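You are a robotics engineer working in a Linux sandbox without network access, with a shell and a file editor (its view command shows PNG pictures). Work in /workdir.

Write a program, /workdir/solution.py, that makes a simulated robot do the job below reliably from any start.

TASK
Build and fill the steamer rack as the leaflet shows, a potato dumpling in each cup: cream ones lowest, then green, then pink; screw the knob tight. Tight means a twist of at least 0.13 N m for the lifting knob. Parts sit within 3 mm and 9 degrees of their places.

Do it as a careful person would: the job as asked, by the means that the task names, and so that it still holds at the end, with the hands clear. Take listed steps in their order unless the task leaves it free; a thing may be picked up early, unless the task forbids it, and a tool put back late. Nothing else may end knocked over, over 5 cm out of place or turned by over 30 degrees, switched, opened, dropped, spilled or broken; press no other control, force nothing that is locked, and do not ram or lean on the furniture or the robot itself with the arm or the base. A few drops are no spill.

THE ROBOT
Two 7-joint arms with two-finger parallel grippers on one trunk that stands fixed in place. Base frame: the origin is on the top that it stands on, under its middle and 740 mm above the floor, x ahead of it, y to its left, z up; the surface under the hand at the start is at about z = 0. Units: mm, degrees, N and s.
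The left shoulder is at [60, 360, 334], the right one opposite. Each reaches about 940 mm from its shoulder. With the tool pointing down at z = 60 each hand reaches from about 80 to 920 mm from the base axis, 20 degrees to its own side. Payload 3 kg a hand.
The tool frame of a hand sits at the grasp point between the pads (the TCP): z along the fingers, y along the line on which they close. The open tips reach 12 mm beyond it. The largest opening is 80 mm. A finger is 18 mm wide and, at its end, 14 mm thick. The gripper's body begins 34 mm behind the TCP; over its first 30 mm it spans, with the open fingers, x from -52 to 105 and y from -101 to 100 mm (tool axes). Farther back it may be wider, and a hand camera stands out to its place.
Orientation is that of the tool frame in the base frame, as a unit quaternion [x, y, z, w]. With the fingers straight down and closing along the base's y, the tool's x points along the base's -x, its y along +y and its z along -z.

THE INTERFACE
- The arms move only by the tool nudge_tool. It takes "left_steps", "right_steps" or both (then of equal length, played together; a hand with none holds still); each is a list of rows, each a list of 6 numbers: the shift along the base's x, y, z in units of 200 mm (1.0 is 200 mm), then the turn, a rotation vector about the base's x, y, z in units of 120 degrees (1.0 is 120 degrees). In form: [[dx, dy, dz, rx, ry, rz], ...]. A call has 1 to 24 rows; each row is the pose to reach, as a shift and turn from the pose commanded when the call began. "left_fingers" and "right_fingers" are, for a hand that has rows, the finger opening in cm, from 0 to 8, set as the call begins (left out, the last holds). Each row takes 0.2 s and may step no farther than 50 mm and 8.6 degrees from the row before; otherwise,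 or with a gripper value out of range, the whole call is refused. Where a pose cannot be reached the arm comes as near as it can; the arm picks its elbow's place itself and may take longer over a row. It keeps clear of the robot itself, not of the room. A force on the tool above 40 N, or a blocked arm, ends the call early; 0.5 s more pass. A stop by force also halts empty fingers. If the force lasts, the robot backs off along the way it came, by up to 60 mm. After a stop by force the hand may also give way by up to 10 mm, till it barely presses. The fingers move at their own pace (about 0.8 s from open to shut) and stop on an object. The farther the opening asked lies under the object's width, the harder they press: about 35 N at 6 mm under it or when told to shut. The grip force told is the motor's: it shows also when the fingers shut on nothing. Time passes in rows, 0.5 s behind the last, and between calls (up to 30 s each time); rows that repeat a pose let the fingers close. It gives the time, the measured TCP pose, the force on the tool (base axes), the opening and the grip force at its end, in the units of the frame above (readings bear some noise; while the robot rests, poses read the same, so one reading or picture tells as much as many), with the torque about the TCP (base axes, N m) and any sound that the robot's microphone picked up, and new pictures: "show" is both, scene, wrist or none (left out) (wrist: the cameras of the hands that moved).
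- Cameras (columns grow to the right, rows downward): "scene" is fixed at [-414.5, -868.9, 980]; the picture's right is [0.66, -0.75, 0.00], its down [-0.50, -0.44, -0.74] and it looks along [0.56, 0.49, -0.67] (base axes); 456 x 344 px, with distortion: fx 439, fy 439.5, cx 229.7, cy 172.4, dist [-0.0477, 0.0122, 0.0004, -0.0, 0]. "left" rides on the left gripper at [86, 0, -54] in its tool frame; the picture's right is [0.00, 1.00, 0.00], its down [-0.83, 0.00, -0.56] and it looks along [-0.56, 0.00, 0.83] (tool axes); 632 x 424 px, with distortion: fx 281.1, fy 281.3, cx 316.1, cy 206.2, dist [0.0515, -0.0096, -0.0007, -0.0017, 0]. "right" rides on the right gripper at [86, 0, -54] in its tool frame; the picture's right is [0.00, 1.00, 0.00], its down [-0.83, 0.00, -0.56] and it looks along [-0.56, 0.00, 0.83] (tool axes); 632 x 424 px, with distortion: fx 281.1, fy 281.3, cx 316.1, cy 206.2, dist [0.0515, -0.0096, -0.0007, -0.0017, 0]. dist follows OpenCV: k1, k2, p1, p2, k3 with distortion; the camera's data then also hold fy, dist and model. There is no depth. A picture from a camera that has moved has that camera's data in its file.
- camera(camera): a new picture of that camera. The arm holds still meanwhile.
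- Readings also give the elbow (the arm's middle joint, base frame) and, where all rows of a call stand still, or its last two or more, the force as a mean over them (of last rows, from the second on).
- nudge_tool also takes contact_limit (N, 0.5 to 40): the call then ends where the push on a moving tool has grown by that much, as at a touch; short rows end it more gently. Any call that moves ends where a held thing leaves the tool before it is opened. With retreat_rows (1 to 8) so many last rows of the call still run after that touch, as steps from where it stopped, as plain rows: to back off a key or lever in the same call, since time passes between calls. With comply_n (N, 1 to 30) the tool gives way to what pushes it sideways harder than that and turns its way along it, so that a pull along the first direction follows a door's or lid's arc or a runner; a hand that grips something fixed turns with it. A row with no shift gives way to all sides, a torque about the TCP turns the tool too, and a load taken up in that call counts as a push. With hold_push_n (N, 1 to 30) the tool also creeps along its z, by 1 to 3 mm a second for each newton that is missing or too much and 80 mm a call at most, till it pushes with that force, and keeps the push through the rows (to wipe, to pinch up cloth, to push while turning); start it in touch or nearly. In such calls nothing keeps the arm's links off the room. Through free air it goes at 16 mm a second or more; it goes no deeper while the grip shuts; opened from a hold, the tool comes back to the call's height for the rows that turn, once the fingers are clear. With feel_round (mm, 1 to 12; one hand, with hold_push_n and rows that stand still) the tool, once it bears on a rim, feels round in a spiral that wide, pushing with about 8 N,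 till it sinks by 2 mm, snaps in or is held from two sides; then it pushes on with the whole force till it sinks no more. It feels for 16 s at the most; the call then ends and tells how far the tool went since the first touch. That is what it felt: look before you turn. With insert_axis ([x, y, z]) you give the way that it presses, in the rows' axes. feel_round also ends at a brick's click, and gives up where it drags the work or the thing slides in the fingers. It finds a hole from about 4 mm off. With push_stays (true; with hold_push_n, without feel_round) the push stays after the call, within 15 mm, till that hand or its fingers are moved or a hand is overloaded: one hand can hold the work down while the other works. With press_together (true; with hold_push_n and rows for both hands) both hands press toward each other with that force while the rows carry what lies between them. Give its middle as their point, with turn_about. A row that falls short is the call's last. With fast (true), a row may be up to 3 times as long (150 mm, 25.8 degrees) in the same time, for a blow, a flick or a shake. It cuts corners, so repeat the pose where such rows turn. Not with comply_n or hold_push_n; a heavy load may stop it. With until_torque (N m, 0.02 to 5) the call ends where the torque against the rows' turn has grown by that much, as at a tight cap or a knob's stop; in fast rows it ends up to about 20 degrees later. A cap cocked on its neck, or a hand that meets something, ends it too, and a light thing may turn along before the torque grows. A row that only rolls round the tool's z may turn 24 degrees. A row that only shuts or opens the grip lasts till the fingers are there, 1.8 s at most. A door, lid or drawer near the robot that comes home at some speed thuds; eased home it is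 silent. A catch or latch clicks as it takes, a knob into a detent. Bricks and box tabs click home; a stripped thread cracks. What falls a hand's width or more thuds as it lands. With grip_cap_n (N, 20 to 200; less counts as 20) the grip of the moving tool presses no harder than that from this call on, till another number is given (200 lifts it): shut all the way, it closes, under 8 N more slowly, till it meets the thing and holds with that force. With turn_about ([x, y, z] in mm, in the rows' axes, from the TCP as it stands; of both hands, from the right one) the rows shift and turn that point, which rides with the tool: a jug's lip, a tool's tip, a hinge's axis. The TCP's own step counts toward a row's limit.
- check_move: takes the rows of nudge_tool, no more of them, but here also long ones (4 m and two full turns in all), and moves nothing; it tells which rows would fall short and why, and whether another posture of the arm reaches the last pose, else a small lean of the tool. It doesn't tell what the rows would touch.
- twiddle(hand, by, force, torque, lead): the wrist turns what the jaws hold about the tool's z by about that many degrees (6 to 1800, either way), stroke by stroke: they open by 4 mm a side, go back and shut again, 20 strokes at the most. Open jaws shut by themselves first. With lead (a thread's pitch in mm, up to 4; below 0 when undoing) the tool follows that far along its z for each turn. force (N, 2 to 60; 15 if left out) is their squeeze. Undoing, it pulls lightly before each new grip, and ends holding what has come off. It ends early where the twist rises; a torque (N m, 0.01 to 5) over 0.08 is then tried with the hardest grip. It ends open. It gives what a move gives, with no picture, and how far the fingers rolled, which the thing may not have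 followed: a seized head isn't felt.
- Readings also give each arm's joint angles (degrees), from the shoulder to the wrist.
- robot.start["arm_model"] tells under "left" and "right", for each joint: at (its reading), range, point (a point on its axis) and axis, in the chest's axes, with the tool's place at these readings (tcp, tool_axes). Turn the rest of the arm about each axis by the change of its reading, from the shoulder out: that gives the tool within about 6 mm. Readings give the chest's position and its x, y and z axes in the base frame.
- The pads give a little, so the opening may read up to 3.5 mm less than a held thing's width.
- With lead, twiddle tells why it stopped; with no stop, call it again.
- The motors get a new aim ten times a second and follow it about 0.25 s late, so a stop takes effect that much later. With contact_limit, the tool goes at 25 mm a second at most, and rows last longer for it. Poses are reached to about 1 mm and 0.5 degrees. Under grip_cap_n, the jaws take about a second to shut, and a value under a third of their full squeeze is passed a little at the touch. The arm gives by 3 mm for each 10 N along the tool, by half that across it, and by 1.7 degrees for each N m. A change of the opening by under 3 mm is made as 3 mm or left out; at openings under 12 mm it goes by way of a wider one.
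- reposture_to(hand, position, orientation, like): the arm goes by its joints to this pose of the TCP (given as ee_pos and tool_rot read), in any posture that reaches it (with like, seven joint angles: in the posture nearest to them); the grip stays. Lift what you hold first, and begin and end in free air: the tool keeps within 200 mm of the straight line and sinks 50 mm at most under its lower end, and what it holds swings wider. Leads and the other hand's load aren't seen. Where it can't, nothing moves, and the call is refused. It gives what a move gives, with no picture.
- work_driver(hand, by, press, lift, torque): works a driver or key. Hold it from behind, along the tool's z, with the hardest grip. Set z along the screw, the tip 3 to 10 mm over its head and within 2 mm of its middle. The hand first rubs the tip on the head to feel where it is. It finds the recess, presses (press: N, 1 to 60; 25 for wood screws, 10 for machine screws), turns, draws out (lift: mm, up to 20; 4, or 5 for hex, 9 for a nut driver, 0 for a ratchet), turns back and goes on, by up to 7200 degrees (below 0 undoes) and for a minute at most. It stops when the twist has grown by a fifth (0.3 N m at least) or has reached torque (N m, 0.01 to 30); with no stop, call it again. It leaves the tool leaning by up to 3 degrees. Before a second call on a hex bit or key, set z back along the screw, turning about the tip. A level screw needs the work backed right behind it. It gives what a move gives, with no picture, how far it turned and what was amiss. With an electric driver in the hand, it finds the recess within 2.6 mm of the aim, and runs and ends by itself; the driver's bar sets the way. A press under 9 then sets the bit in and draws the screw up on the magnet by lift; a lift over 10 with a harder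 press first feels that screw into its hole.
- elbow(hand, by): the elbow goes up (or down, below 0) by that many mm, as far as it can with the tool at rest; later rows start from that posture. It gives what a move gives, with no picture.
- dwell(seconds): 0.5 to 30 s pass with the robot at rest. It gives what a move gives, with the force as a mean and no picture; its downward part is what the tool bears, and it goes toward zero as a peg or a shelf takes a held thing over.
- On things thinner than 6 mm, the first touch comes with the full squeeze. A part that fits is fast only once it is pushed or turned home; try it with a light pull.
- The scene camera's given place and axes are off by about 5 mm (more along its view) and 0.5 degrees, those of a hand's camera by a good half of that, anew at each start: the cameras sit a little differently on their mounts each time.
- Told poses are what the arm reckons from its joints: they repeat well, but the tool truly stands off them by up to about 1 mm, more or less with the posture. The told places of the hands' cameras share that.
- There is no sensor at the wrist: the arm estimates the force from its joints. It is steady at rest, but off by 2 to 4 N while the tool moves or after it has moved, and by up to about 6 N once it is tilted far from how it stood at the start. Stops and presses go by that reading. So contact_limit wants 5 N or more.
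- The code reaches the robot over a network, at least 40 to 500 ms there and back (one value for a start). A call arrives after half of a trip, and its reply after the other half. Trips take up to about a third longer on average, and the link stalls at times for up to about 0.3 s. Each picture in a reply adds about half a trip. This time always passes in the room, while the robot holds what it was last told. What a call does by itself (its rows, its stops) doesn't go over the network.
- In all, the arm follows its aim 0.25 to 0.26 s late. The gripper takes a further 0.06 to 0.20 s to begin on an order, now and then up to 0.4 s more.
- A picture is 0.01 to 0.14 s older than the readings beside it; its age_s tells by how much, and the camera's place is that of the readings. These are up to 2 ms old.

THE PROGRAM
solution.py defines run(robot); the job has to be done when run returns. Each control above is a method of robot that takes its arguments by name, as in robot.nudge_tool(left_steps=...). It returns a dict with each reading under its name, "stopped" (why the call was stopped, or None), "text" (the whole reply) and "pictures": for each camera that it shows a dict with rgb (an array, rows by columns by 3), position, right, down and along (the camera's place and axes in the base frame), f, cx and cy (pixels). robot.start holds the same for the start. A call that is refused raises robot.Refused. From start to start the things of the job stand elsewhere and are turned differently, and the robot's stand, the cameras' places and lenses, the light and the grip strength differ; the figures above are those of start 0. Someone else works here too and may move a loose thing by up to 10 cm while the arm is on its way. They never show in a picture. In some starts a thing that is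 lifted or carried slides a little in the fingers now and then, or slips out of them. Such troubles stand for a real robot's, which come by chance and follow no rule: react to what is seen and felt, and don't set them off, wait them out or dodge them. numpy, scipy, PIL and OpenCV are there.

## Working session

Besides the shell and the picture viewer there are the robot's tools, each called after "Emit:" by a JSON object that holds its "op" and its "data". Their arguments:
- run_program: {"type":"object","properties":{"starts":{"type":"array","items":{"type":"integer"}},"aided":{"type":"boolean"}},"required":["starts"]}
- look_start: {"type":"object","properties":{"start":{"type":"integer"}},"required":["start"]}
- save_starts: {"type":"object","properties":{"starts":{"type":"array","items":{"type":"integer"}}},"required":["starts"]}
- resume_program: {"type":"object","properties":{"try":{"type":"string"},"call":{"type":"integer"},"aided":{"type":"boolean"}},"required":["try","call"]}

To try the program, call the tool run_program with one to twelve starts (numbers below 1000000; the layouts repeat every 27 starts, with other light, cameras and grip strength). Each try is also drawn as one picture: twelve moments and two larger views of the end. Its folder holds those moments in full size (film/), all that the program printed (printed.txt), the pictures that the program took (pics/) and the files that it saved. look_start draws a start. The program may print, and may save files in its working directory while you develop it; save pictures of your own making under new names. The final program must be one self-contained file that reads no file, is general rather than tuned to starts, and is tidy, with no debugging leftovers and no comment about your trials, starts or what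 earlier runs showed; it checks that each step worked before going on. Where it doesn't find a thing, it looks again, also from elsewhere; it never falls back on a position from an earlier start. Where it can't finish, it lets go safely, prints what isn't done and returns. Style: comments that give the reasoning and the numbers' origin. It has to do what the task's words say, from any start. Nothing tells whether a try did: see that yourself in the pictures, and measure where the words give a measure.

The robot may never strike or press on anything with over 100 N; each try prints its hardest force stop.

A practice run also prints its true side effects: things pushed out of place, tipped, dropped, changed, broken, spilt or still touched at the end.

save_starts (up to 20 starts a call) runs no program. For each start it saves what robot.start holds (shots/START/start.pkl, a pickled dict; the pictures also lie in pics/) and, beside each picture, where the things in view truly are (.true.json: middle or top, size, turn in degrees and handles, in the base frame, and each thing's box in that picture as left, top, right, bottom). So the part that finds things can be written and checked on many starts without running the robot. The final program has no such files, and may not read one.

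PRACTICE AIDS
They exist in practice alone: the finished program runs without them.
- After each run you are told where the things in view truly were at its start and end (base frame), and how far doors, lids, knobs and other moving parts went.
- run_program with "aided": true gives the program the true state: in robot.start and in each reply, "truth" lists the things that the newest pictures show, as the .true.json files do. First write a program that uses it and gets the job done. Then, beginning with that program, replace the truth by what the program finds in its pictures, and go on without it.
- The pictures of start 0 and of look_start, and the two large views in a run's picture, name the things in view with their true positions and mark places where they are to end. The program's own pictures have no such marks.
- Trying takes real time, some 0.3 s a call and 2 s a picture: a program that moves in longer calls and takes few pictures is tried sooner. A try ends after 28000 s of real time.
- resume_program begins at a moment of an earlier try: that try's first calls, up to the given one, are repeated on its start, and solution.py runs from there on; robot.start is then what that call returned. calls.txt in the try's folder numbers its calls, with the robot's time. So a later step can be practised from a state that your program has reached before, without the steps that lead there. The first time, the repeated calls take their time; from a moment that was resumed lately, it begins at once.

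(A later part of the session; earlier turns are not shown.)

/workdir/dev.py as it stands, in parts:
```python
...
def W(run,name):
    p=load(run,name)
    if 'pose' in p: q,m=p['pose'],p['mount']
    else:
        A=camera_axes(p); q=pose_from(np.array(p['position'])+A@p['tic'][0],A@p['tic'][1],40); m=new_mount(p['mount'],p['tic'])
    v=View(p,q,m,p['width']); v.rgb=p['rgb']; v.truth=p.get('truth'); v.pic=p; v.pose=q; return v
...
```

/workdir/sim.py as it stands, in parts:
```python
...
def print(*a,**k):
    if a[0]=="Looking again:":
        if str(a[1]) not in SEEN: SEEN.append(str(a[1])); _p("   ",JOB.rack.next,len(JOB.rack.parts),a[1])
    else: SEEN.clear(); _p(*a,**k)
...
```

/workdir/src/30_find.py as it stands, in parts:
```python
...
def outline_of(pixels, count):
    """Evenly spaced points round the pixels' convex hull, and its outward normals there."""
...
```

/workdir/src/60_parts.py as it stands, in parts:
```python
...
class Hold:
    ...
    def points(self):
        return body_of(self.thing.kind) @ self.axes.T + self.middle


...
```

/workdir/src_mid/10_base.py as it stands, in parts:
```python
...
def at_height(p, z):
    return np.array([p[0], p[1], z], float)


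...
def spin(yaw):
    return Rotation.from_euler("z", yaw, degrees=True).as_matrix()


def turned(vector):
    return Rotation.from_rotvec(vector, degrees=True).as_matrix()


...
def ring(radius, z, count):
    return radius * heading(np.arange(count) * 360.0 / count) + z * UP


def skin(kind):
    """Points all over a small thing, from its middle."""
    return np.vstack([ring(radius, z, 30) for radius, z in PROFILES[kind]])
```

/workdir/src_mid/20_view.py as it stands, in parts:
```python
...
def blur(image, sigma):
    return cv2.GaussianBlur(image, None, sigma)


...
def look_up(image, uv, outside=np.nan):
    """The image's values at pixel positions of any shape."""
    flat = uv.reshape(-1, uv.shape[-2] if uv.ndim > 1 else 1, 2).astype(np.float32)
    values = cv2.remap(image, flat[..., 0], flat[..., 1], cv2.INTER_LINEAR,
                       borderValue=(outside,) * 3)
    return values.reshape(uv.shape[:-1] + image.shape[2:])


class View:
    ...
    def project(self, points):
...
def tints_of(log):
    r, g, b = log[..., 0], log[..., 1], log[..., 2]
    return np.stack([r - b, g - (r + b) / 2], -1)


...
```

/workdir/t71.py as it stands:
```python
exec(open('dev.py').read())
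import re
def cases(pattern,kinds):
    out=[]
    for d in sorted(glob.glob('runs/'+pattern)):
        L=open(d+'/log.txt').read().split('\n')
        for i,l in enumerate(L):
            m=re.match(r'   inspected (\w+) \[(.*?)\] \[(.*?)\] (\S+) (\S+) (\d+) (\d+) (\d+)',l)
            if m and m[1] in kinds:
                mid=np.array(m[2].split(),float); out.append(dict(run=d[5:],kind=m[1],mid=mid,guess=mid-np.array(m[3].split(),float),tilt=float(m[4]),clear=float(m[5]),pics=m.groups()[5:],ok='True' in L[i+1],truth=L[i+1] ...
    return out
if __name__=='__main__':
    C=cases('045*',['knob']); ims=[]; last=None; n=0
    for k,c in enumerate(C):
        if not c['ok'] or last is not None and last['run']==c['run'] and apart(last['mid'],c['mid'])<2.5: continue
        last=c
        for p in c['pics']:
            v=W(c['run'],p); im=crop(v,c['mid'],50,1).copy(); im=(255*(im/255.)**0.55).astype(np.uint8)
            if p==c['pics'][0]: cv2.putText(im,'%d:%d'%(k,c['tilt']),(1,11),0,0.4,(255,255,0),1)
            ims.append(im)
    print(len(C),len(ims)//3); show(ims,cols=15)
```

View /workdir/v/a.png

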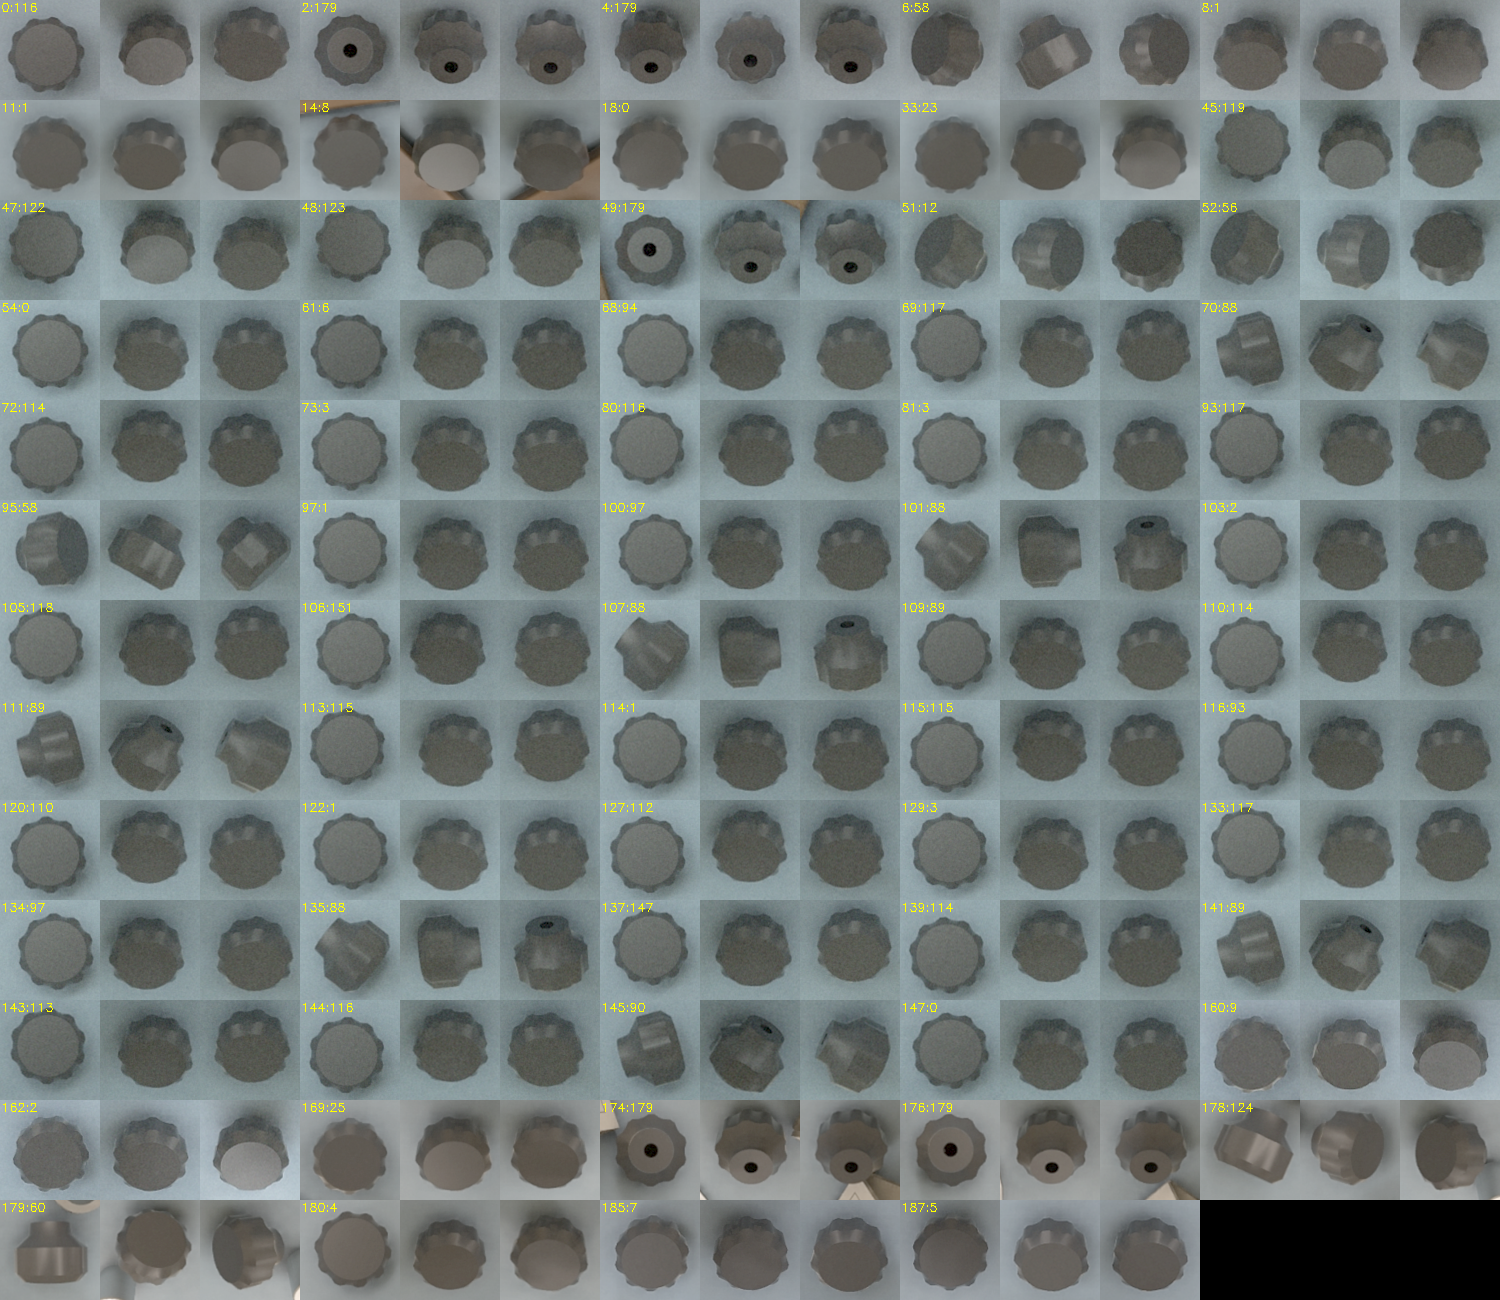

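```bash
cd /workdir && cat > t72.py <<'EOF'
exec(open('t71.py').read().split("if __name__")[0])
C=cases('045*',['knob'])
LAB={**dict.fromkeys([0,8,11,14,18,33,45,47,54,68,69,72,80,93,100,106,110,116,137,160,162,169,180,185,187],0),**dict.fromkeys([2,4,49,174,176],180),**dict.fromkeys([6,51,52,95,178,179],58),**dict.fromkeys([70,101,107,111,135,141,145],90)}
K=[dict(C[k],lab=t,k=k,views=[W(C[k]['run'],p) for p in C[k]['pics']]) for k,t in LAB.items()]
def terms(c,middle,frame):
    out=np.zeros(3); body=skin('knob')
    for view,(du,dv) in zip(c['views'],c['fine']):
        def rise(points,count):
            pixels,normals=outline_of(view.project(points@frame.T+middle),count)
            return look_up(du,pixels[None],0)*normals[:,:1]+look_up(dv,pixels[None],0)*normals[:,1:]
        out[0]+=np.sqrt(np.linalg.norm(rise(body,48),axis=2)).mean(1)[0]
        cos=frame[:,2]@(view.eye-middle)/np.linalg.norm(view.eye-middle)
        if cos<-0.1:
            w=np.sort(rise(ring(3.2,-14,16),16)[...,0])[:,:10]; out[1]+=(np.sign(w)*np.sqrt(abs(w))).mean(1)[0]/2
        if cos>0.1: out[2]+=np.sqrt(np.linalg.norm(rise(ring(14.5,14,30),32),axis=2)).mean(1)[0]
    return out
if __name__=='__main__':
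  for c in K[int(sys.argv[1])::int(sys.argv[2])]:
    c['fine']=[np.gradient(blur(np.dstack([v.grey/2,tints_of(v.log)]),1.2),axis=(1,0)) for v in c['views']]
    res=[]
    for tilt in (0,58,90,120,180):
        best=None
        for b in range(0,360,45) if 0<tilt<180 else [0]:
            def placed(x):
                f=spin(b+10*x[2])@turned([0,tilt,0]); return at_height(c['mid'][:2]+x[:2],-(skin('knob')@f[2]).min()),f
            fit=minimize(lambda x:-terms(c,*placed(x))[:2].sum(),np.zeros(3),method='Nelder-Mead',options={'initial_simplex':2*np.eye(4,3),'xatol':0.2,'fatol':1e-3})
            if best is None or fit.fun<best[0]: best=(fit.fun,terms(c,*placed(fit.x)))
        res.append(best[1])
    print('%3d %3d'%(c['k'],c['lab']),' | '.join('%.2f %5.2f %.2f'%tuple(r) for r in res))
EOF
(python t72.py 0 4 > s0.txt 2>&1 & python t72.py 1 4 > s1.txt 2>&1; wait); sort -k2,2n -k1,1n s0.txt s1.txt | cut -c1-150 | head -44
```

```text
  0   0 0.80  0.00 0.66 | 0.75  0.00 0.46 | 0.70  0.06 0.00 | 0.62  0.16 0.00 | 0.51 -0.02 0.00
  8   0 0.82  0.00 0.67 | 0.75  0.00 0.34 | 0.68  0.11 0.15 | 0.64  0.10 0.00 | 0.50 -0.01 0.00
 18   0 0.81  0.00 0.64 | 0.75  0.00 0.44 | 0.70  0.02 0.30 | 0.67  0.07 0.00 | 0.46 -0.03 0.00
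 33   0 0.80  0.00 0.65 | 0.74  0.00 0.42 | 0.67  0.07 0.14 | 0.63  0.09 0.00 | 0.47 -0.01 0.00
 54   0 0.82  0.00 0.65 | 0.78  0.00 0.52 | 0.70  0.04 0.13 | 0.66  0.11 0.00 | 0.50  0.03 0.00
 68   0 0.82  0.00 0.66 | 0.77  0.00 0.52 | 0.70  0.10 0.00 | 0.70  0.07 0.00 | 0.52 -0.02 0.00
 80   0 0.82  0.00 0.65 | 0.79  0.00 0.53 | 0.71  0.04 0.16 | 0.67  0.12 0.15 | 0.55  0.03 0.00
 93   0 0.81  0.00 0.66 | 0.77  0.00 0.53 | 0.70  0.06 0.15 | 0.68  0.13 0.00 | 0.56 -0.06 0.00
110   0 0.81  0.00 0.65 | 0.78  0.00 0.53 | 0.68  0.08 0.00 | 0.69  0.05 0.00 | 0.58 -0.01 0.00
116   0 0.82  0.00 0.66 | 0.76  0.00 0.53 | 0.70  0.08 0.00 | 0.67  0.09 0.00 | 0.48 -0.00 0.00
162   0 0.78  0.00 0.66 | 0.71  0.00 0.45 | 0.69  0.06 0.27 | 0.65  0.07 0.00 | 0.49 -0.02 0.00
169   0 0.81  0.00 0.66 | 0.75  0.00 0.34 | 0.70  0.06 0.25 | 0.61  0.12 0.00 | 0.49  0.01 0.00
187   0 0.81  0.00 0.64 | 0.75  0.00 0.43 | 0.70  0.03 0.29 | 0.69  0.07 0.00 | 0.49 -0.06 0.00
 52  58 0.72  0.00 0.55 | 0.81  0.00 0.68 | 0.67  0.07 0.00 | 0.62  0.07 0.00 | 0.56  0.00 0.00
 95  58 0.62  0.00 0.49 | 0.80  0.00 0.83 | 0.62  0.04 0.16 | 0.58  0.11 0.00 | 0.46  0.11 0.00
 70  90 0.66  0.00 0.56 | 0.68  0.00 0.52 | 0.76  0.25 0.00 | 0.61  0.03 0.00 | 0.52  0.09 0.00
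101  90 0.67  0.00 0.53 | 0.66  0.00 0.54 | 0.81  0.16 0.00 | 0.61  0.04 0.00 | 0.51  0.03 0.00
135  90 0.66  0.00 0.52 | 0.66  0.00 0.54 | 0.81  0.18 0.00 | 0.64  0.03 0.00 | 0.49 -0.04 0.00
141  90 0.64  0.00 0.59 | 0.66  0.00 0.50 | 0.78  0.27 0.00 | 0.62  0.04 0.00 | 0.53  0.04 0.00
  2 180 0.52  0.00 0.36 | 0.59  0.00 0.34 | 0.51  0.00 0.14 | 0.50  0.06 0.00 | 0.79  0.69 0.00
174 180 0.53  0.00 0.34 | 0.59  0.00 0.30 | 0.53  0.00 0.00 | 0.48  0.06 0.00 | 0.77  0.71 0.00
176 180 0.53  0.00 0.36 | 0.60  0.00 0.34 | 0.54  0.00 0.13 | 0.49  0.07 0.00 | 0.77  0.70 0.00
```

```bash
cd /workdir; ls; wc -l src/*.py; cat mk.sh; cat ed.py
```

```text
__pycache__
cal5.pkl
conv.py
dbg.py
dev.py
e1.py
e2.py
e3.py
e4.py
ed.py
ex1.py
ex10.py
ex11.py
ex12.py
ex13.py
ex14.py
ex15.py
ex16.py
ex17.py
ex18.py
ex19.py
ex2.py
ex20.py
ex21.py
ex22.py
ex23.py
ex3.py
ex4.py
ex5.py
ex6.py
ex7.py
ex8.py
ex9.py
ex_res.py
fit1.py
fit2.py
kin.py
lay.py
lg.sh
lib0.py
m1.py
m2.py
mk.sh
p1.py
pics
res.sh
runs
s0.txt
s1.txt
s2.txt
shots
sim.py
simdbg.py
simdraw.py
solution.py
src
src_032
src_036
src_044
src_mid
start0
t1.py
t10.py
t11.py
t2.py
t20.py
t21.py
t22.py
t23.py
t24.py
t25.py
t26.py
t27.py
t28.py
t29.py
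t3.py
t30.py
t31.py
t32.py
t33.py
t34.py
t35.py
t36.py
t37.py
t38.py
t39.py
t4.py
t40.py
t41.py
t42.py
t43.py
t44.py
t45.py
t46.py
t47.py
t48.py
t49.py
t5.py
t50.py
t51.py
t52.py
t53.py
t54.py
t55.py
t56.py
t57.py
t58.py
t59.py
t6.py
t60.pkl
t60.py
t61.py
t62.py
t63.py
t64.py
t65.py
t66.py
t67.py
t67_0.pkl
t67_1.pkl
t68.py
t69.py
t7.py
t70.py
t71.py
t72.py
t8.py
t9.py
tools.py
tt.py
v
   117 src/10_base.py
   100 src/20_view.py
   618 src/30_find.py
   171 src/40_room.py
   202 src/50_hand.py
   153 src/60_parts.py
  1002 src/70_job.py
  2363 total
#!/bin/bash
# mk.sh [extra files]: solution.py = src + extras
cd /workdir; python - "$@" <<'PY'
import glob,sys
parts=[open(f).read().rstrip('\n')+'\n' for f in sorted(glob.glob('src/[0-9]*.py'))+sys.argv[1:]]
open('solution.py','w').write('\n\n'.join(parts))
PY
python -m py_compile solution.py
def sub(path, old, new):
    s=open(path).read()
    assert s.count(old)==1, (path, old, s.count(old))
    open(path,'w').write(s.replace(old,new))
def between(path, a, b, new):
    s=open(path).read()
    assert s.count(a)==1, (a, s.count(a))
    i=s.index(a); j=s.index(b,i+1) if b else len(s)
    open(path,'w').write(s[:i]+new+s[j:])
B,V,F,R,H,P,J=['/workdir/src/'+n+'.py' for n in ('10_base','20_view','30_find','40_room','50_hand','60_parts','70_job')]
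```

```bash
cd /workdir; cat src/10_base.py src/20_view.py
```

```text
"""Builds and fills the dumpling steamer as its leaflet shows.

The leaflet's order: foot; three times a tray, then a spacer tube and four dumplings
(cream, green, pink); lid; knob. The right arm does the work and finds everything
with its hand camera, which it first calibrates on the perforations of a tray.
The post is taller than the fingers are long, so the hand leans away from it and
can lower each part right down to its seat.

Units are mm, degrees and N. A pose is [x, y, z, yaw, pitch, roll] of the TCP. With
all angles 0 the fingers point down and the camera is on the side of -x; with a
negative pitch the hand leans away from the camera's side, which puts the camera on top.
"""
from itertools import combinations, islice, permutations, product

import cv2
import numpy as np
from scipy.optimize import least_squares, minimize
from scipy.spatial import cKDTree
from scipy.spatial.transform import Rotation

# The parts, as measured in calibrated close-up pictures.
FOOT_R, FOOT_RIM, COLLAR_TOP = 68.0, 11.0, 24.0
POST_HALF, POST_SHOULDER, POST_TOP, STUD_FACE_R = 5.0, 174.0, 189.0, 2.0
TRAY_R, PLATE, HUB_R, HUB_TOP, HOLE_HALF = 76.0, 3.0, 12.5, 18.0, 5.5
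CUP_AT, CUP_R, CUP_TOP, DOT_Z = 47.4, 25.0, 13.5, 3.3
TUBE_R, TUBE_BORE, TUBE_H = 11.25, 7.5, 28.0
LID_R, LID_TOP = 60.0, 12.0
KNOB_R, KNOB_H, NECK_R, KNOB_SEAT, THREAD_PITCH = 17.5, 28.0, 10.0, 175.6, 1.0
DUMPLING_R, DUMPLING_H, BOARD_TOP = 20.0, 29.0, 10.0
STOREY = HUB_TOP + TUBE_H
LID_RIM = COLLAR_TOP + 3 * STOREY + PLATE
COLOURS = ("cream", "green", "pink")
# The small things, which roll and tip over when they fall: their convex outlines and their
# holes, as radius and height from the middle. A dumpling is much the same either way up.
PROFILES = {"tube": [(TUBE_R, -14), (TUBE_R, 14)],
            "knob": [(NECK_R, -14), (KNOB_R, -1), (KNOB_R, 9), (14.5, 14)],
            **dict.fromkeys(COLOURS, [(10, -14.5), (16.4, -10), (18.8, -5.7), (19.9, 0),
                                      (18.8, 5.7), (16.4, 10), (10, 14.5)])}
HOLES = {"tube": [(TUBE_BORE, -14), (TUBE_BORE, 14)], "knob": [(3.2, -14)]}
# The partition behind the table.
BACK_WALL = 825.0
STACK = ["tray", "tube"] * 3 + ["lid", "knob"]

UP, TCP = np.array([0.0, 0.0, 1.0]), np.zeros(3)
FINGERS_DOWN = np.diag([-1.0, 1.0, -1.0])


class Trouble(Exception):
    """A step did not work out; the caller looks again and has another go."""


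def heading(angle):
    """Level unit vector(s) at this angle from the base's x."""
    a = np.radians(angle)
    return np.stack([np.cos(a), np.sin(a), np.zeros_like(a)], -1)


def bearing(v):
    return np.degrees(np.arctan2(v[..., 1], v[..., 0]))


def wrap(angle, period=360.0):
    return (angle + period / 2) % period - period / 2


def at_height(p, z):
    return np.array([p[0], p[1], z], float)


def apart(a, b):
    """Level distance."""
    return np.hypot(a[0] - b[0], a[1] - b[1])


def spin(yaw):
    return Rotation.from_euler("z", yaw, degrees=True).as_matrix()


def turned(vector):
    return Rotation.from_rotvec(vector, degrees=True).as_matrix()


def tilt_of(axis):
    return np.degrees(np.arccos(np.clip(axis[2], -1, 1)))


def frame_along(axis):
    """Axes of which this one is the third."""
    return spin(bearing(axis)) @ turned([0, tilt_of(axis), 0])


def pose(p, yaw, pitch, roll=0.0):
    return np.array([p[0], p[1], p[2], yaw, pitch, roll], float)


def lifted(q, dz):
    return q + [0, 0, dz, 0, 0, 0]


def axes_of(q):
    """The tool's axes (columns) at the pose(s) q."""
    angles = np.asarray(q)[..., 3:6] * [1, -1, 1]
    return Rotation.from_euler("ZYX", angles, degrees=True).as_matrix() @ FINGERS_DOWN


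def pose_from(p, axes, yaw_near):
    yaw, pitch, roll = Rotation.from_matrix(axes @ FINGERS_DOWN).as_euler("ZYX", degrees=True)
    return pose(p, yaw_near + wrap(yaw - yaw_near), -pitch, roll)


def ring(radius, z, count):
    return radius * heading(np.arange(count) * 360.0 / count) + z * UP


def skin(kind):
    """Points all over a small thing, from its middle."""
    return np.vstack([ring(radius, z, 30) for radius, z in PROFILES[kind]])
# ---------------------------------------------------------------- pictures

def blur(image, sigma):
    return cv2.GaussianBlur(image, None, sigma)


def disc_kernel(diameter):
    size = int(diameter) // 2 * 2 + 1
    return cv2.getStructuringElement(cv2.MORPH_ELLIPSE, (size, size))


def look_up(image, uv, outside=np.nan):
    """The image's values at pixel positions of any shape."""
    flat = uv.reshape(-1, uv.shape[-2] if uv.ndim > 1 else 1, 2).astype(np.float32)
    values = cv2.remap(image, flat[..., 0], flat[..., 1], cv2.INTER_LINEAR,
                       borderValue=(outside,) * 3)
    return values.reshape(uv.shape[:-1] + image.shape[2:])


class View:
    """A hand camera's picture. The place told with it is off by a mm or two against the
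    hand's readings, so the camera is placed by those, and corrected by its calibrated `mount`."""

    def __init__(self, picture, hand_pose, mount, opening):
        self.K = np.array([[picture["f"], 0, picture["cx"]],
                           [0, picture["fy"], picture["cy"]], [0, 0, 1]])
        self.dist = np.array(picture["dist"], float)
        self.tcp, self.tool_axes = hand_pose[:3], axes_of(hand_pose)
        self.remount(mount)
        # In logarithms, shade and colour cast are mere offsets.
        self.log = np.log(picture["rgb"].astype(np.float32) + 6)
        self.grey = self.log.mean(2)
        # Blur leaves an edge in its place only in the plain values.
        self.light = picture["rgb"].astype(np.float32).mean(2)
        self.free = self._past_fingers(opening)

    def remount(self, mount):
        """Sets the camera at this place and rotation vector in the tool's frame."""
        self.eye = self.tcp + self.tool_axes @ mount[:3]
        self.axes = self.tool_axes @ turned(mount[3:])

    def project(self, points):
        c = (np.asarray(points, float) - self.eye) @ self.axes
        depth = np.maximum(c[..., 2], 1.0)
        x, y = np.clip(c[..., 0] / depth, -2, 2), np.clip(c[..., 1] / depth, -2, 2)
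        k1, k2, p1, p2, k3 = self.dist
        r2 = x * x + y * y
        gain = 1 + r2 * (k1 + r2 * (k2 + r2 * k3))
        xd = x * gain + 2 * p1 * x * y + p2 * (r2 + 2 * x * x)
        yd = y * gain + p1 * (r2 + 2 * y * y) + 2 * p2 * x * y
        return np.stack([xd, yd], -1) * np.diag(self.K)[:2] + self.K[:2, 2]

    def rays(self, uv):
        """Unit directions of sight through these pixels."""
        n = cv2.undistortPoints(np.asarray(uv, float).reshape(-1, 1, 2), self.K, self.dist)[:, 0]
        d = np.column_stack([n, np.ones(len(n))]) @ self.axes.T
        return d / np.linalg.norm(d, axis=1, keepdims=True)

    def on_level(self, uv, z):
        d = self.rays(uv)
        return self.eye + d * (z - self.eye[2]) / np.minimum(d[:, 2:], -1e-3)

    def sees(self, points):
        """Which of the points lie in the picture and not behind a finger."""
        return look_up(self.free, self.project(points), 0) > 0.99

    def frames(self, points):
        """Whether all the points lie within the picture's border."""
        return np.isfinite(look_up(self.grey, self.project(points))).all()

    def flat(self, image, centre, half, step, axes=np.eye(3)):
        """The image redrawn on a square of a plane, and the plane's point for each pixel."""
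        a = np.arange(-half, half + step / 2, step)
        points = centre + a[:, None, None] * axes[:, 0] + a[None, :, None] * axes[:, 1]
        return look_up(image, self.project(points)), points

    def _past_fingers(self, opening):
        free = np.ones(self.grey.shape, np.float32)
        for low, high in finger_boxes(opening):
            corners = box_corners(low - 2, high + 2) @ self.tool_axes.T + self.tcp
            cv2.fillConvexPoly(free, cv2.convexHull(self.project(corners).astype(np.int32)), 0)
        return free

    def tints(self, table):
        """Per pixel: warmth (red over blue) and greenness, both counted from the table's."""
        return tints_of(blur(self.log, 1.0)) - table


def tints_of(log):
    r, g, b = log[..., 0], log[..., 1], log[..., 2]
    return np.stack([r - b, g - (r + b) / 2], -1)


def table_tint(view):
    """The table's colour: the commonest one in a view from high above."""
    tints = tints_of(blur(view.log, 2.0))[view.free > 0][::7]
    bluer = tints[tints[:, 0] <= np.percentile(tints[:, 0], 55)]
    return np.median(bluer, axis=0)
```

```bash
cd /workdir; cat src/30_find.py | head -330
```

```text
# ---------------------------------------------------------------- finding things
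# Tints counted from the table's blue: steel has a warmth of 0.15 to 0.4, wood and
# dumplings over 0.5. Greenness is about -0.04 for wood, 0 for steel, 0.09 for cream,
# 0.47 for green and -0.43 for pink dumplings.

def on_table(point):
    """Whether this lies ahead of the robot's bases and within the table's edges."""
    return 60 < point[0] < BACK_WALL - 10 and -830 < point[1] < 425


def not_table(view, table):
    """1 where a pixel shows anything but the table; NaN behind the fingers."""
    warmth = view.tints(table)[..., 0]
    glare = view.log.min(2) > np.log(235)
    return np.where(view.free > 0, (warmth > 0.1) | glare, np.nan).astype(np.float32)


def ring_mean(image, inner, outer):
    """Mean of the known pixels in a ring round each pixel, and the share that is known."""
    r = np.hypot(*(np.indices((2 * int(outer) + 3,) * 2) - int(outer) - 1))
    kernel = ((r >= inner) & (r <= outer)).astype(np.float32)
    kernel /= kernel.sum()
    known = cv2.filter2D(np.isfinite(image).astype(np.float32), -1, kernel,
                         borderType=cv2.BORDER_CONSTANT)
    total = cv2.filter2D(np.nan_to_num(image), -1, kernel, borderType=cv2.BORDER_CONSTANT)
    return total / np.maximum(known, 1e-3), known


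def peaks(score, least, spacing):
    """Rows and columns of the local maxima over `least`, the best first."""
    score = np.nan_to_num(score, nan=-9).astype(np.float32)
    tops = np.argwhere((score >= cv2.dilate(score, np.ones((5, 5)))) & (score > least))
    kept = []
    for top in sorted(tops, key=lambda t: -score[tuple(t)]):
        if all(np.hypot(*(top - k)) > spacing for k in kept):
            kept.append(top)
    return [tuple(k) for k in kept]


def vertex(before, at, after):
    """Where the parabola through three samples peaks, from the middle one."""
    return np.clip((before - after) / np.minimum(2 * (before - 2 * at + after), -1e-9), -1, 1)


def below_camera(view, z):
    """Middle and half width of the square at height z that the picture covers best."""
    middle = view.on_level(view.K[:2, 2], z)[0]
    return middle, min(1.1 * np.linalg.norm(middle - view.eye), 480)


def edge_points(view, image, points, normals, reach):
    """Slides each point along its normal to where the image rises most steeply.
    Returns the moved points of those that met an edge."""
    steps = np.linspace(-reach, reach, 41)
    line = points[:, None] + steps[:, None] * normals[:, None]
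    values = cv2.GaussianBlur(look_up(image, view.project(line)), (7, 1), 1.2)
    rise = np.nan_to_num(np.gradient(values, axis=1))
    rows, k = np.arange(len(points)), rise[:, 1:-1].argmax(1) + 1
    best = rise[rows, k]
    shift = steps[k] + vertex(rise[rows, k - 1], best, rise[rows, k + 1]) * reach / 20
    met = view.sees(line).all(1) & (best > 0.3 * np.median(best)) & (abs(shift) < 0.9 * reach)
    return (points + shift[:, None] * normals)[met], met


def fit_circle(view, image, centre, radius, reach):
    """The level circle near the given one across which the image rises outwards:
    its centre, its radius and the share of its outline that agrees."""
    normals = ring(1, 0, 72)
    centre, share = np.array(centre, float), 0.0
    for span in (reach, reach * 0.6):
        found, _ = edge_points(view, image, centre + radius * normals, normals, span)
        if len(found) < 18:
            return centre, radius, 0.0
        fit = least_squares(lambda x: np.hypot(*(found[:, :2] - x[:2]).T) - x[2],
                            [*centre[:2], radius], loss="cauchy", f_scale=reach / 12)
        centre[:2], radius = fit.x[:2], fit.x[2]
        share = np.sum(abs(fit.fun) < reach / 5) / len(normals)
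    return centre, radius, share


def find_discs(view, table, kinds, least=0.62):
    """Discs against the table's blue. `kinds` maps a name to the radius and height of its
    rim; the result lists (name, centre), the clearest first."""
    step, found = 1.5, []
    steel = not_table(view, table) * (view.tints(table)[..., 0] < 0.55)
    for name, (radius, z) in kinds.items():
        flat, points = view.flat(steel, *below_camera(view, z), step)
        inner, known = ring_mean(flat, (radius - 5) / step, radius / step)
        outer, _ = ring_mean(flat, (radius + 2.5) / step, (radius + 7) / step)
        score = np.where(known > 0.7, inner - outer, 0)
        found += [(score[k], name, points[k]) for k in peaks(score, least, 60 / step)]
    kept = []
    for _, name, centre in sorted(found, key=lambda disc: -disc[0]):
        if all(apart(centre, other) > 50 for _, other in kept):
            kept.append((name, centre))
    return kept


def colour_mask(tints, kind):
    """Where the tints are those of a small thing of this kind."""
    warmth, green = tints[..., 0], tints[..., 1]
    if kind not in COLOURS:
        # The board's dark grain is no warmer than steel, but redder.
        return (warmth > 0.1) & (warmth < 0.55) & (warmth / 2 - green < 0.23)
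    if kind == "cream":
        return (warmth > 0.48) & (green > 0.025) & (green < 0.22)
    return (warmth > 0.4) & (green > 0.22 if kind == "green" else green < -0.22)


def colour_share(view, table, middle, kind):
    """How much of the place round this point has the colour of a small thing of this kind."""
    return colour_mask(look_up(view.tints(table), view.project(middle + ring(10, 0, 12))), kind).mean()


def find_dumplings(view, table, support=None):
    """Colour and middle of the underside of each dumpling. Unless `support` tells the height
    that they lie on, it is the table's where that shows round them, and else the board's."""
    tints, solid, found = view.tints(table), not_table(view, table), []
    for colour in COLOURS:
        mask = (colour_mask(tints, colour) & (view.free > 0)).astype(np.uint8)
        mask = cv2.morphologyEx(mask, cv2.MORPH_OPEN, disc_kernel(7))
        depth = cv2.distanceTransform(mask, cv2.DIST_L2, 5)
        for row, column in peaks(depth, 5, 10):
            z = support
            if z is None:
                around = [column, row] + ring(1.45 * depth[row, column], 0, 36)[:, :2]
                z = 0.0 if np.sum(look_up(solid, around) < 0.5) > 14 else BOARD_TOP
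            guess = view.on_level([column, row], z + DUMPLING_H / 2)[0]
            radius = depth[row, column] * np.linalg.norm(guess - view.eye) / view.K[0, 0]
            if (10 < radius < 30 and on_table(guess)
                    and all(apart(guess, other) > 15 for _, other in found)):
                middle = fit_dumpling(view, tints, guess, colour)
                if (middle is not None and all(apart(middle, other) > 15 for _, other in found)
                        and view.frames(middle + ring(1.3 * DUMPLING_R, 0, 8))):
                    found.append((colour, at_height(middle, z)))
    return found


def fit_dumpling(view, tints, guess, colour):
    """The middle of a dumpling of this colour near the guess and at its height, or None.
    Stretched in z it is a ball, which the rays through its outline touch."""
    stretch, middle = np.array([1, 1, 2 * DUMPLING_R / DUMPLING_H]), guess

    def misses(x, rays):
        to_middle = (at_height(x, guess[2]) - view.eye) * stretch
        return np.linalg.norm(np.cross(rays, to_middle), axis=1) - x[2]

    for reach in (9.0, 5.0, 3.5):
        core = np.median(look_up(tints, view.project(middle + ring(7, 0, 12)), 0), axis=0)
        # Neither shade nor a neighbour's reflection has quite the colour of its core.
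        unlike = cv2.magnitude(tints[..., 0] - float(core[0]), 3 * (tints[..., 1] - float(core[1])))
        across = np.linalg.svd([(middle - view.eye) * stretch])[2][1:]
        normals = ring(1, 0, 48)[:, :2] @ across / stretch
        outline, _ = edge_points(view, unlike, middle + (DUMPLING_R - 0.5) * normals, normals, reach)
        if len(outline) < 10 or not colour_mask(core, colour):
            return None
        rays = (outline - view.eye) * stretch
        fit = least_squares(misses, [*middle[:2], DUMPLING_R], loss="cauchy", f_scale=reach / 7,
                            args=[rays / np.linalg.norm(rays, axis=1, keepdims=True)])
        middle = at_height(fit.x, guess[2])
    beyond = look_up(unlike, view.project(middle + 1.2 * (outline - middle)))
    is_round = np.sum((abs(fit.fun) < 1.3) & (beyond > 0.17)) > max(0.55 * len(outline), 11)
    return middle if is_round and 0.8 < fit.x[2] / DUMPLING_R < 1.15 else None


def find_tubes(view, middle, half):
    """Centres of tube ends that face up in this level square: a dark bore in a bright ring."""
    grey, points = view.flat(np.where(view.free > 0, view.grey, np.nan), middle, half, 1.0)
    bore, known = ring_mean(grey, 0, 4.5)
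    smooth = blur(grey, 0.8)
    rim = np.sort([np.roll(smooth, np.round(d[:2]).astype(int), (0, 1))
                   for d in ring(9.3, 0, 16)], axis=0)[1]
    found = []
    for k in peaks(np.where(known > 0.95, rim - bore, 0), 0.4, 15):
        centre, radius, share = fit_circle(view, view.light, points[k], TUBE_BORE, 3.0)
        if share > 0.7 and abs(radius - TUBE_BORE) < 1.3:
            found.append(centre)
    return found


def fit_tube(view, top):
    """Middle of a standing tube's upper end within 6 mm of this point, or None."""
    end, clearness = fit_rings(view, top, (TUBE_BORE, TUBE_R), 6)
    bore, wall = (look_up(view.grey, view.project(end + ring(r, 0, 24))) for r in (4.5, 9.4))
    say('   rings', end - top, clearness, np.percentile(wall, 20) - np.median(bore))
    if clearness < 1.5 or np.percentile(wall, 20) - np.median(bore) < 0.2:
        return None
    return view.on_level(view.project(end), top[2])[0]


def tube_shows(view, top, way):
    """Whether the post passes through a tube's end at this point. Seen from the side `way`,
    square to a face of the post, the bore shows as a dark gap right and left of it."""
    contrasts = []
    for side in heading(way + np.array([90, -90])):
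        grey = look_up(view.grey, view.project(top + np.arange(4.5, 11.1, 0.25)[:, None] * side))
        contrasts.append(grey[-11:].max() - grey[:12].min())
    say('   contrasts', np.array(contrasts), way)
    return min(contrasts) > 0.45


def find_lumps(views, table, known, kind):
    """Patches of a small thing's colour and size that the room `known` does not explain:
    how clear each is, up to 1, and its place."""
    step, middle, votes, shades = 2.0, np.array([450.0, -200.0, 18.0]), [], []
    for view in views:
        mask = np.where(view.free > 0, colour_mask(view.tints(table), kind), np.nan).astype(np.float32)
        for corners in known.outlines():
            cv2.fillConvexPoly(mask, cv2.convexHull(view.project(corners).astype(np.int32)), np.nan)
        vote, points = view.flat(mask, middle, 660, step)
        vote[np.linalg.norm(points - view.eye, axis=2) > 1.6 * view.eye[2]] = np.nan
        votes.append(vote)
        shades.append(view.flat(view.grey, middle, 660, step)[0] + 0 * vote)
    solid, shade = (np.ma.masked_invalid(maps).mean(0).filled(np.nan).astype(np.float32)
                    for maps in (votes, shades))
    core, around = (0, 10 / step), (24 / step, 32 / step)
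    inner, shown = ring_mean(solid, *core)
    score = np.where(shown > 0.6, inner - ring_mean(solid, *around)[0], 0)
    if kind not in COLOURS:
        # The knob is darker than the table, and a tube is not.
        dark = ring_mean(shade, *core)[0] < ring_mean(shade, *around)[0] - 0.35
        score -= 0.3 * (dark != (kind == "knob"))
    return [(score[k], at_height(points[k], 0))
            for k in peaks(score, 0.3, 28 / step) if on_table(points[k])]


def outline_of(pixels, count):
    """Evenly spaced points round the pixels' convex hull, and its outward normals there."""
    hull = cv2.convexHull(pixels.astype(np.float32))[:, 0]
    hull = np.vstack([hull, hull[0]])
    run = np.r_[0, np.cumsum(np.linalg.norm(np.diff(hull, axis=0), axis=1))]
    stations = np.linspace(0, run[-1], 2 * count + 1)
    points = np.column_stack([np.interp(stations, run, hull[:, k]) for k in (0, 1)])
    way = np.diff(points[::2], axis=0)
    return points[1::2], way[:, ::-1] * [1, -1] / (np.linalg.norm(way, axis=1, keepdims=True) + 1e-9)


def fit_outline(views, kind, guess):
    """Middle and axis of a small thing that lies anyhow within 12 mm of the guess, and how
    much its outline stands out in these views."""
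    # Glints and shadows change the brightness more than the colour, so that counts half.
    images = [np.dstack([view.grey / 2, tints_of(view.log)]) for view in views]
    coarse, fine = ([np.gradient(blur(image, sigma), axis=(1, 0)) for image in images]
                    for sigma in (2.5, 1.2))
    body = skin(kind)

    def strength(slopes, middle, frame, shifts):
        total = 0
        for view, (du, dv) in zip(views, slopes):
            moves = (view.project(middle + shifts) - view.project(middle))[:, None]

            def rise(points, count):
                pixels, normals = outline_of(view.project(points @ frame.T + middle), count)
                return (look_up(du, pixels + moves, 0) * normals[:, :1]
                        + look_up(dv, pixels + moves, 0) * normals[:, 1:])

            total = total + np.sqrt(np.linalg.norm(rise(body, 48), axis=2)).mean(1)
            for radius, z in HOLES.get(kind, ()):
                # A hole that faces the camera is dark all round, where a mere edge is not.
                if z * frame[:, 2] @ (view.eye - middle) > z * z:
                    weakest = np.sort(rise(ring(radius, z, 16), 16)[..., 0])[:, :10]
                    total = total + (np.sign(weakest) * np.sqrt(abs(weakest))).mean(1) / 2
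        return total

    shifts = np.stack(np.meshgrid(*[np.linspace(-12, 12, 13)] * 3), -1).reshape(-1, 3)
    frames = [frame_along(axis) for tilt in np.radians(range(0, 181 if kind == "knob" else 91, 30))
              for axis in ring(np.sin(tilt), np.cos(tilt), max(round(14 * np.sin(tilt)), 1))]
    scores = np.array([strength(coarse, guess, frame, shifts) for frame in frames])
    fits = []
    for k in np.argsort(-scores.max(1))[:8]:
        def placed(x):
            return guess + shifts[scores[k].argmax()] + x[:3], frames[k] @ turned([*8 * x[3:], 0])

        fit = minimize(lambda x: -strength(fine, *placed(x), np.zeros((1, 3)))[0], np.zeros(5),
                       method="Nelder-Mead", options={"initial_simplex": np.eye(6, 5), "xatol": 0.1})
        fits.append((-fit.fun, *placed(fit.x)))
    best, middle, frame = max(fits, key=lambda fit: fit[0])
    return middle, frame[:, 2], best / np.median(scores)


def fit_neck(view, guess):
    """Middle of the knob's underside, from the arc of its round, black neck that faces
    a slanting camera; or None."""
    normals = heading(bearing(view.eye - guess) + np.linspace(-32, 32, 17))
    found, _ = edge_points(view, view.grey, guess + NECK_R * normals, normals, 6.0)
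    if len(found) < 11:
        return None
    fit = least_squares(lambda x: np.hypot(*(found[:, :2] - x).T) - NECK_R, guess[:2],
                        loss="cauchy", f_scale=0.2)
    middle = at_height(fit.x, guess[2])
    inside, outside = (np.median(look_up(view.grey, view.project(middle + r * normals)))
                       for r in (NECK_R - 2, NECK_R + 3))
    return middle if np.median(abs(fit.fun)) < 0.3 and outside - inside > 0.25 else None


def knob_gap(view, post):
    """How far the knob stands above its seat, or None if there is none on the stud. Seen from
    the side, its black head overhangs the neck and stands out against the bright lid."""
    offsets = np.outer([1, -1], np.linspace(13, 15, 5)).reshape(-1, 1)
    seated = at_height(post, KNOB_SEAT + 7.5) + offsets * heading(bearing(view.eye - post) + 90)
    found, _ = edge_points(view, view.grey, seated + 3 * UP, np.tile(-UP, (10, 1)), 10.0)
    if len(found) < 8:
        return None
    above, below = (np.median(look_up(view.grey, view.project(found + dz * UP))) for dz in (4, -4))
    say('   gap', found[:, 2] - seated[0, 2], below - above)
    return found[:, 2].mean() - seated[0, 2] if below - above > 0.5 else None


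def find_leaflet(views, table):
    """Middle, backward direction and half width of the leaflet's lower edge, or None.
    It is the first long stretch of paper that is met on the way out from the robot."""
    step, middle = 3.0, np.array([500.0, -200.0, 0.0])
    flats = [view.flat(not_table(view, table), middle, 480, step) for view in views]
    votes, points = np.array([flat for flat, _ in flats]), flats[0][1]
    paper = np.nansum(votes, 0) > 0.99 * np.isfinite(votes).sum(0)
    unseen = np.isnan(votes).all(0)
    # No part is as much as 200 mm long.
    wide = cv2.morphologyEx((paper | unseen).astype(np.uint8), cv2.MORPH_OPEN,
                            np.ones((9, int(200 / step))), borderValue=0) & paper
    wide[points[..., 0] < middle[0]] = 0
    columns = np.flatnonzero(wide.any(0))
    edge = points[wide.argmax(0)[columns], columns]
    best = None
    for angle in np.arange(-30, 30.1, 0.5) if len(edge) else ():
        depth = edge @ heading(angle)
        agree = abs(depth - depth[:, None]) < 4
        on_line = agree[agree.sum(1).argmax()]
        if best is None or on_line.sum() > len(best[1]):
            best = heading(angle), edge[on_line]
    if best is None or len(best[1]) < 120 / step:
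```

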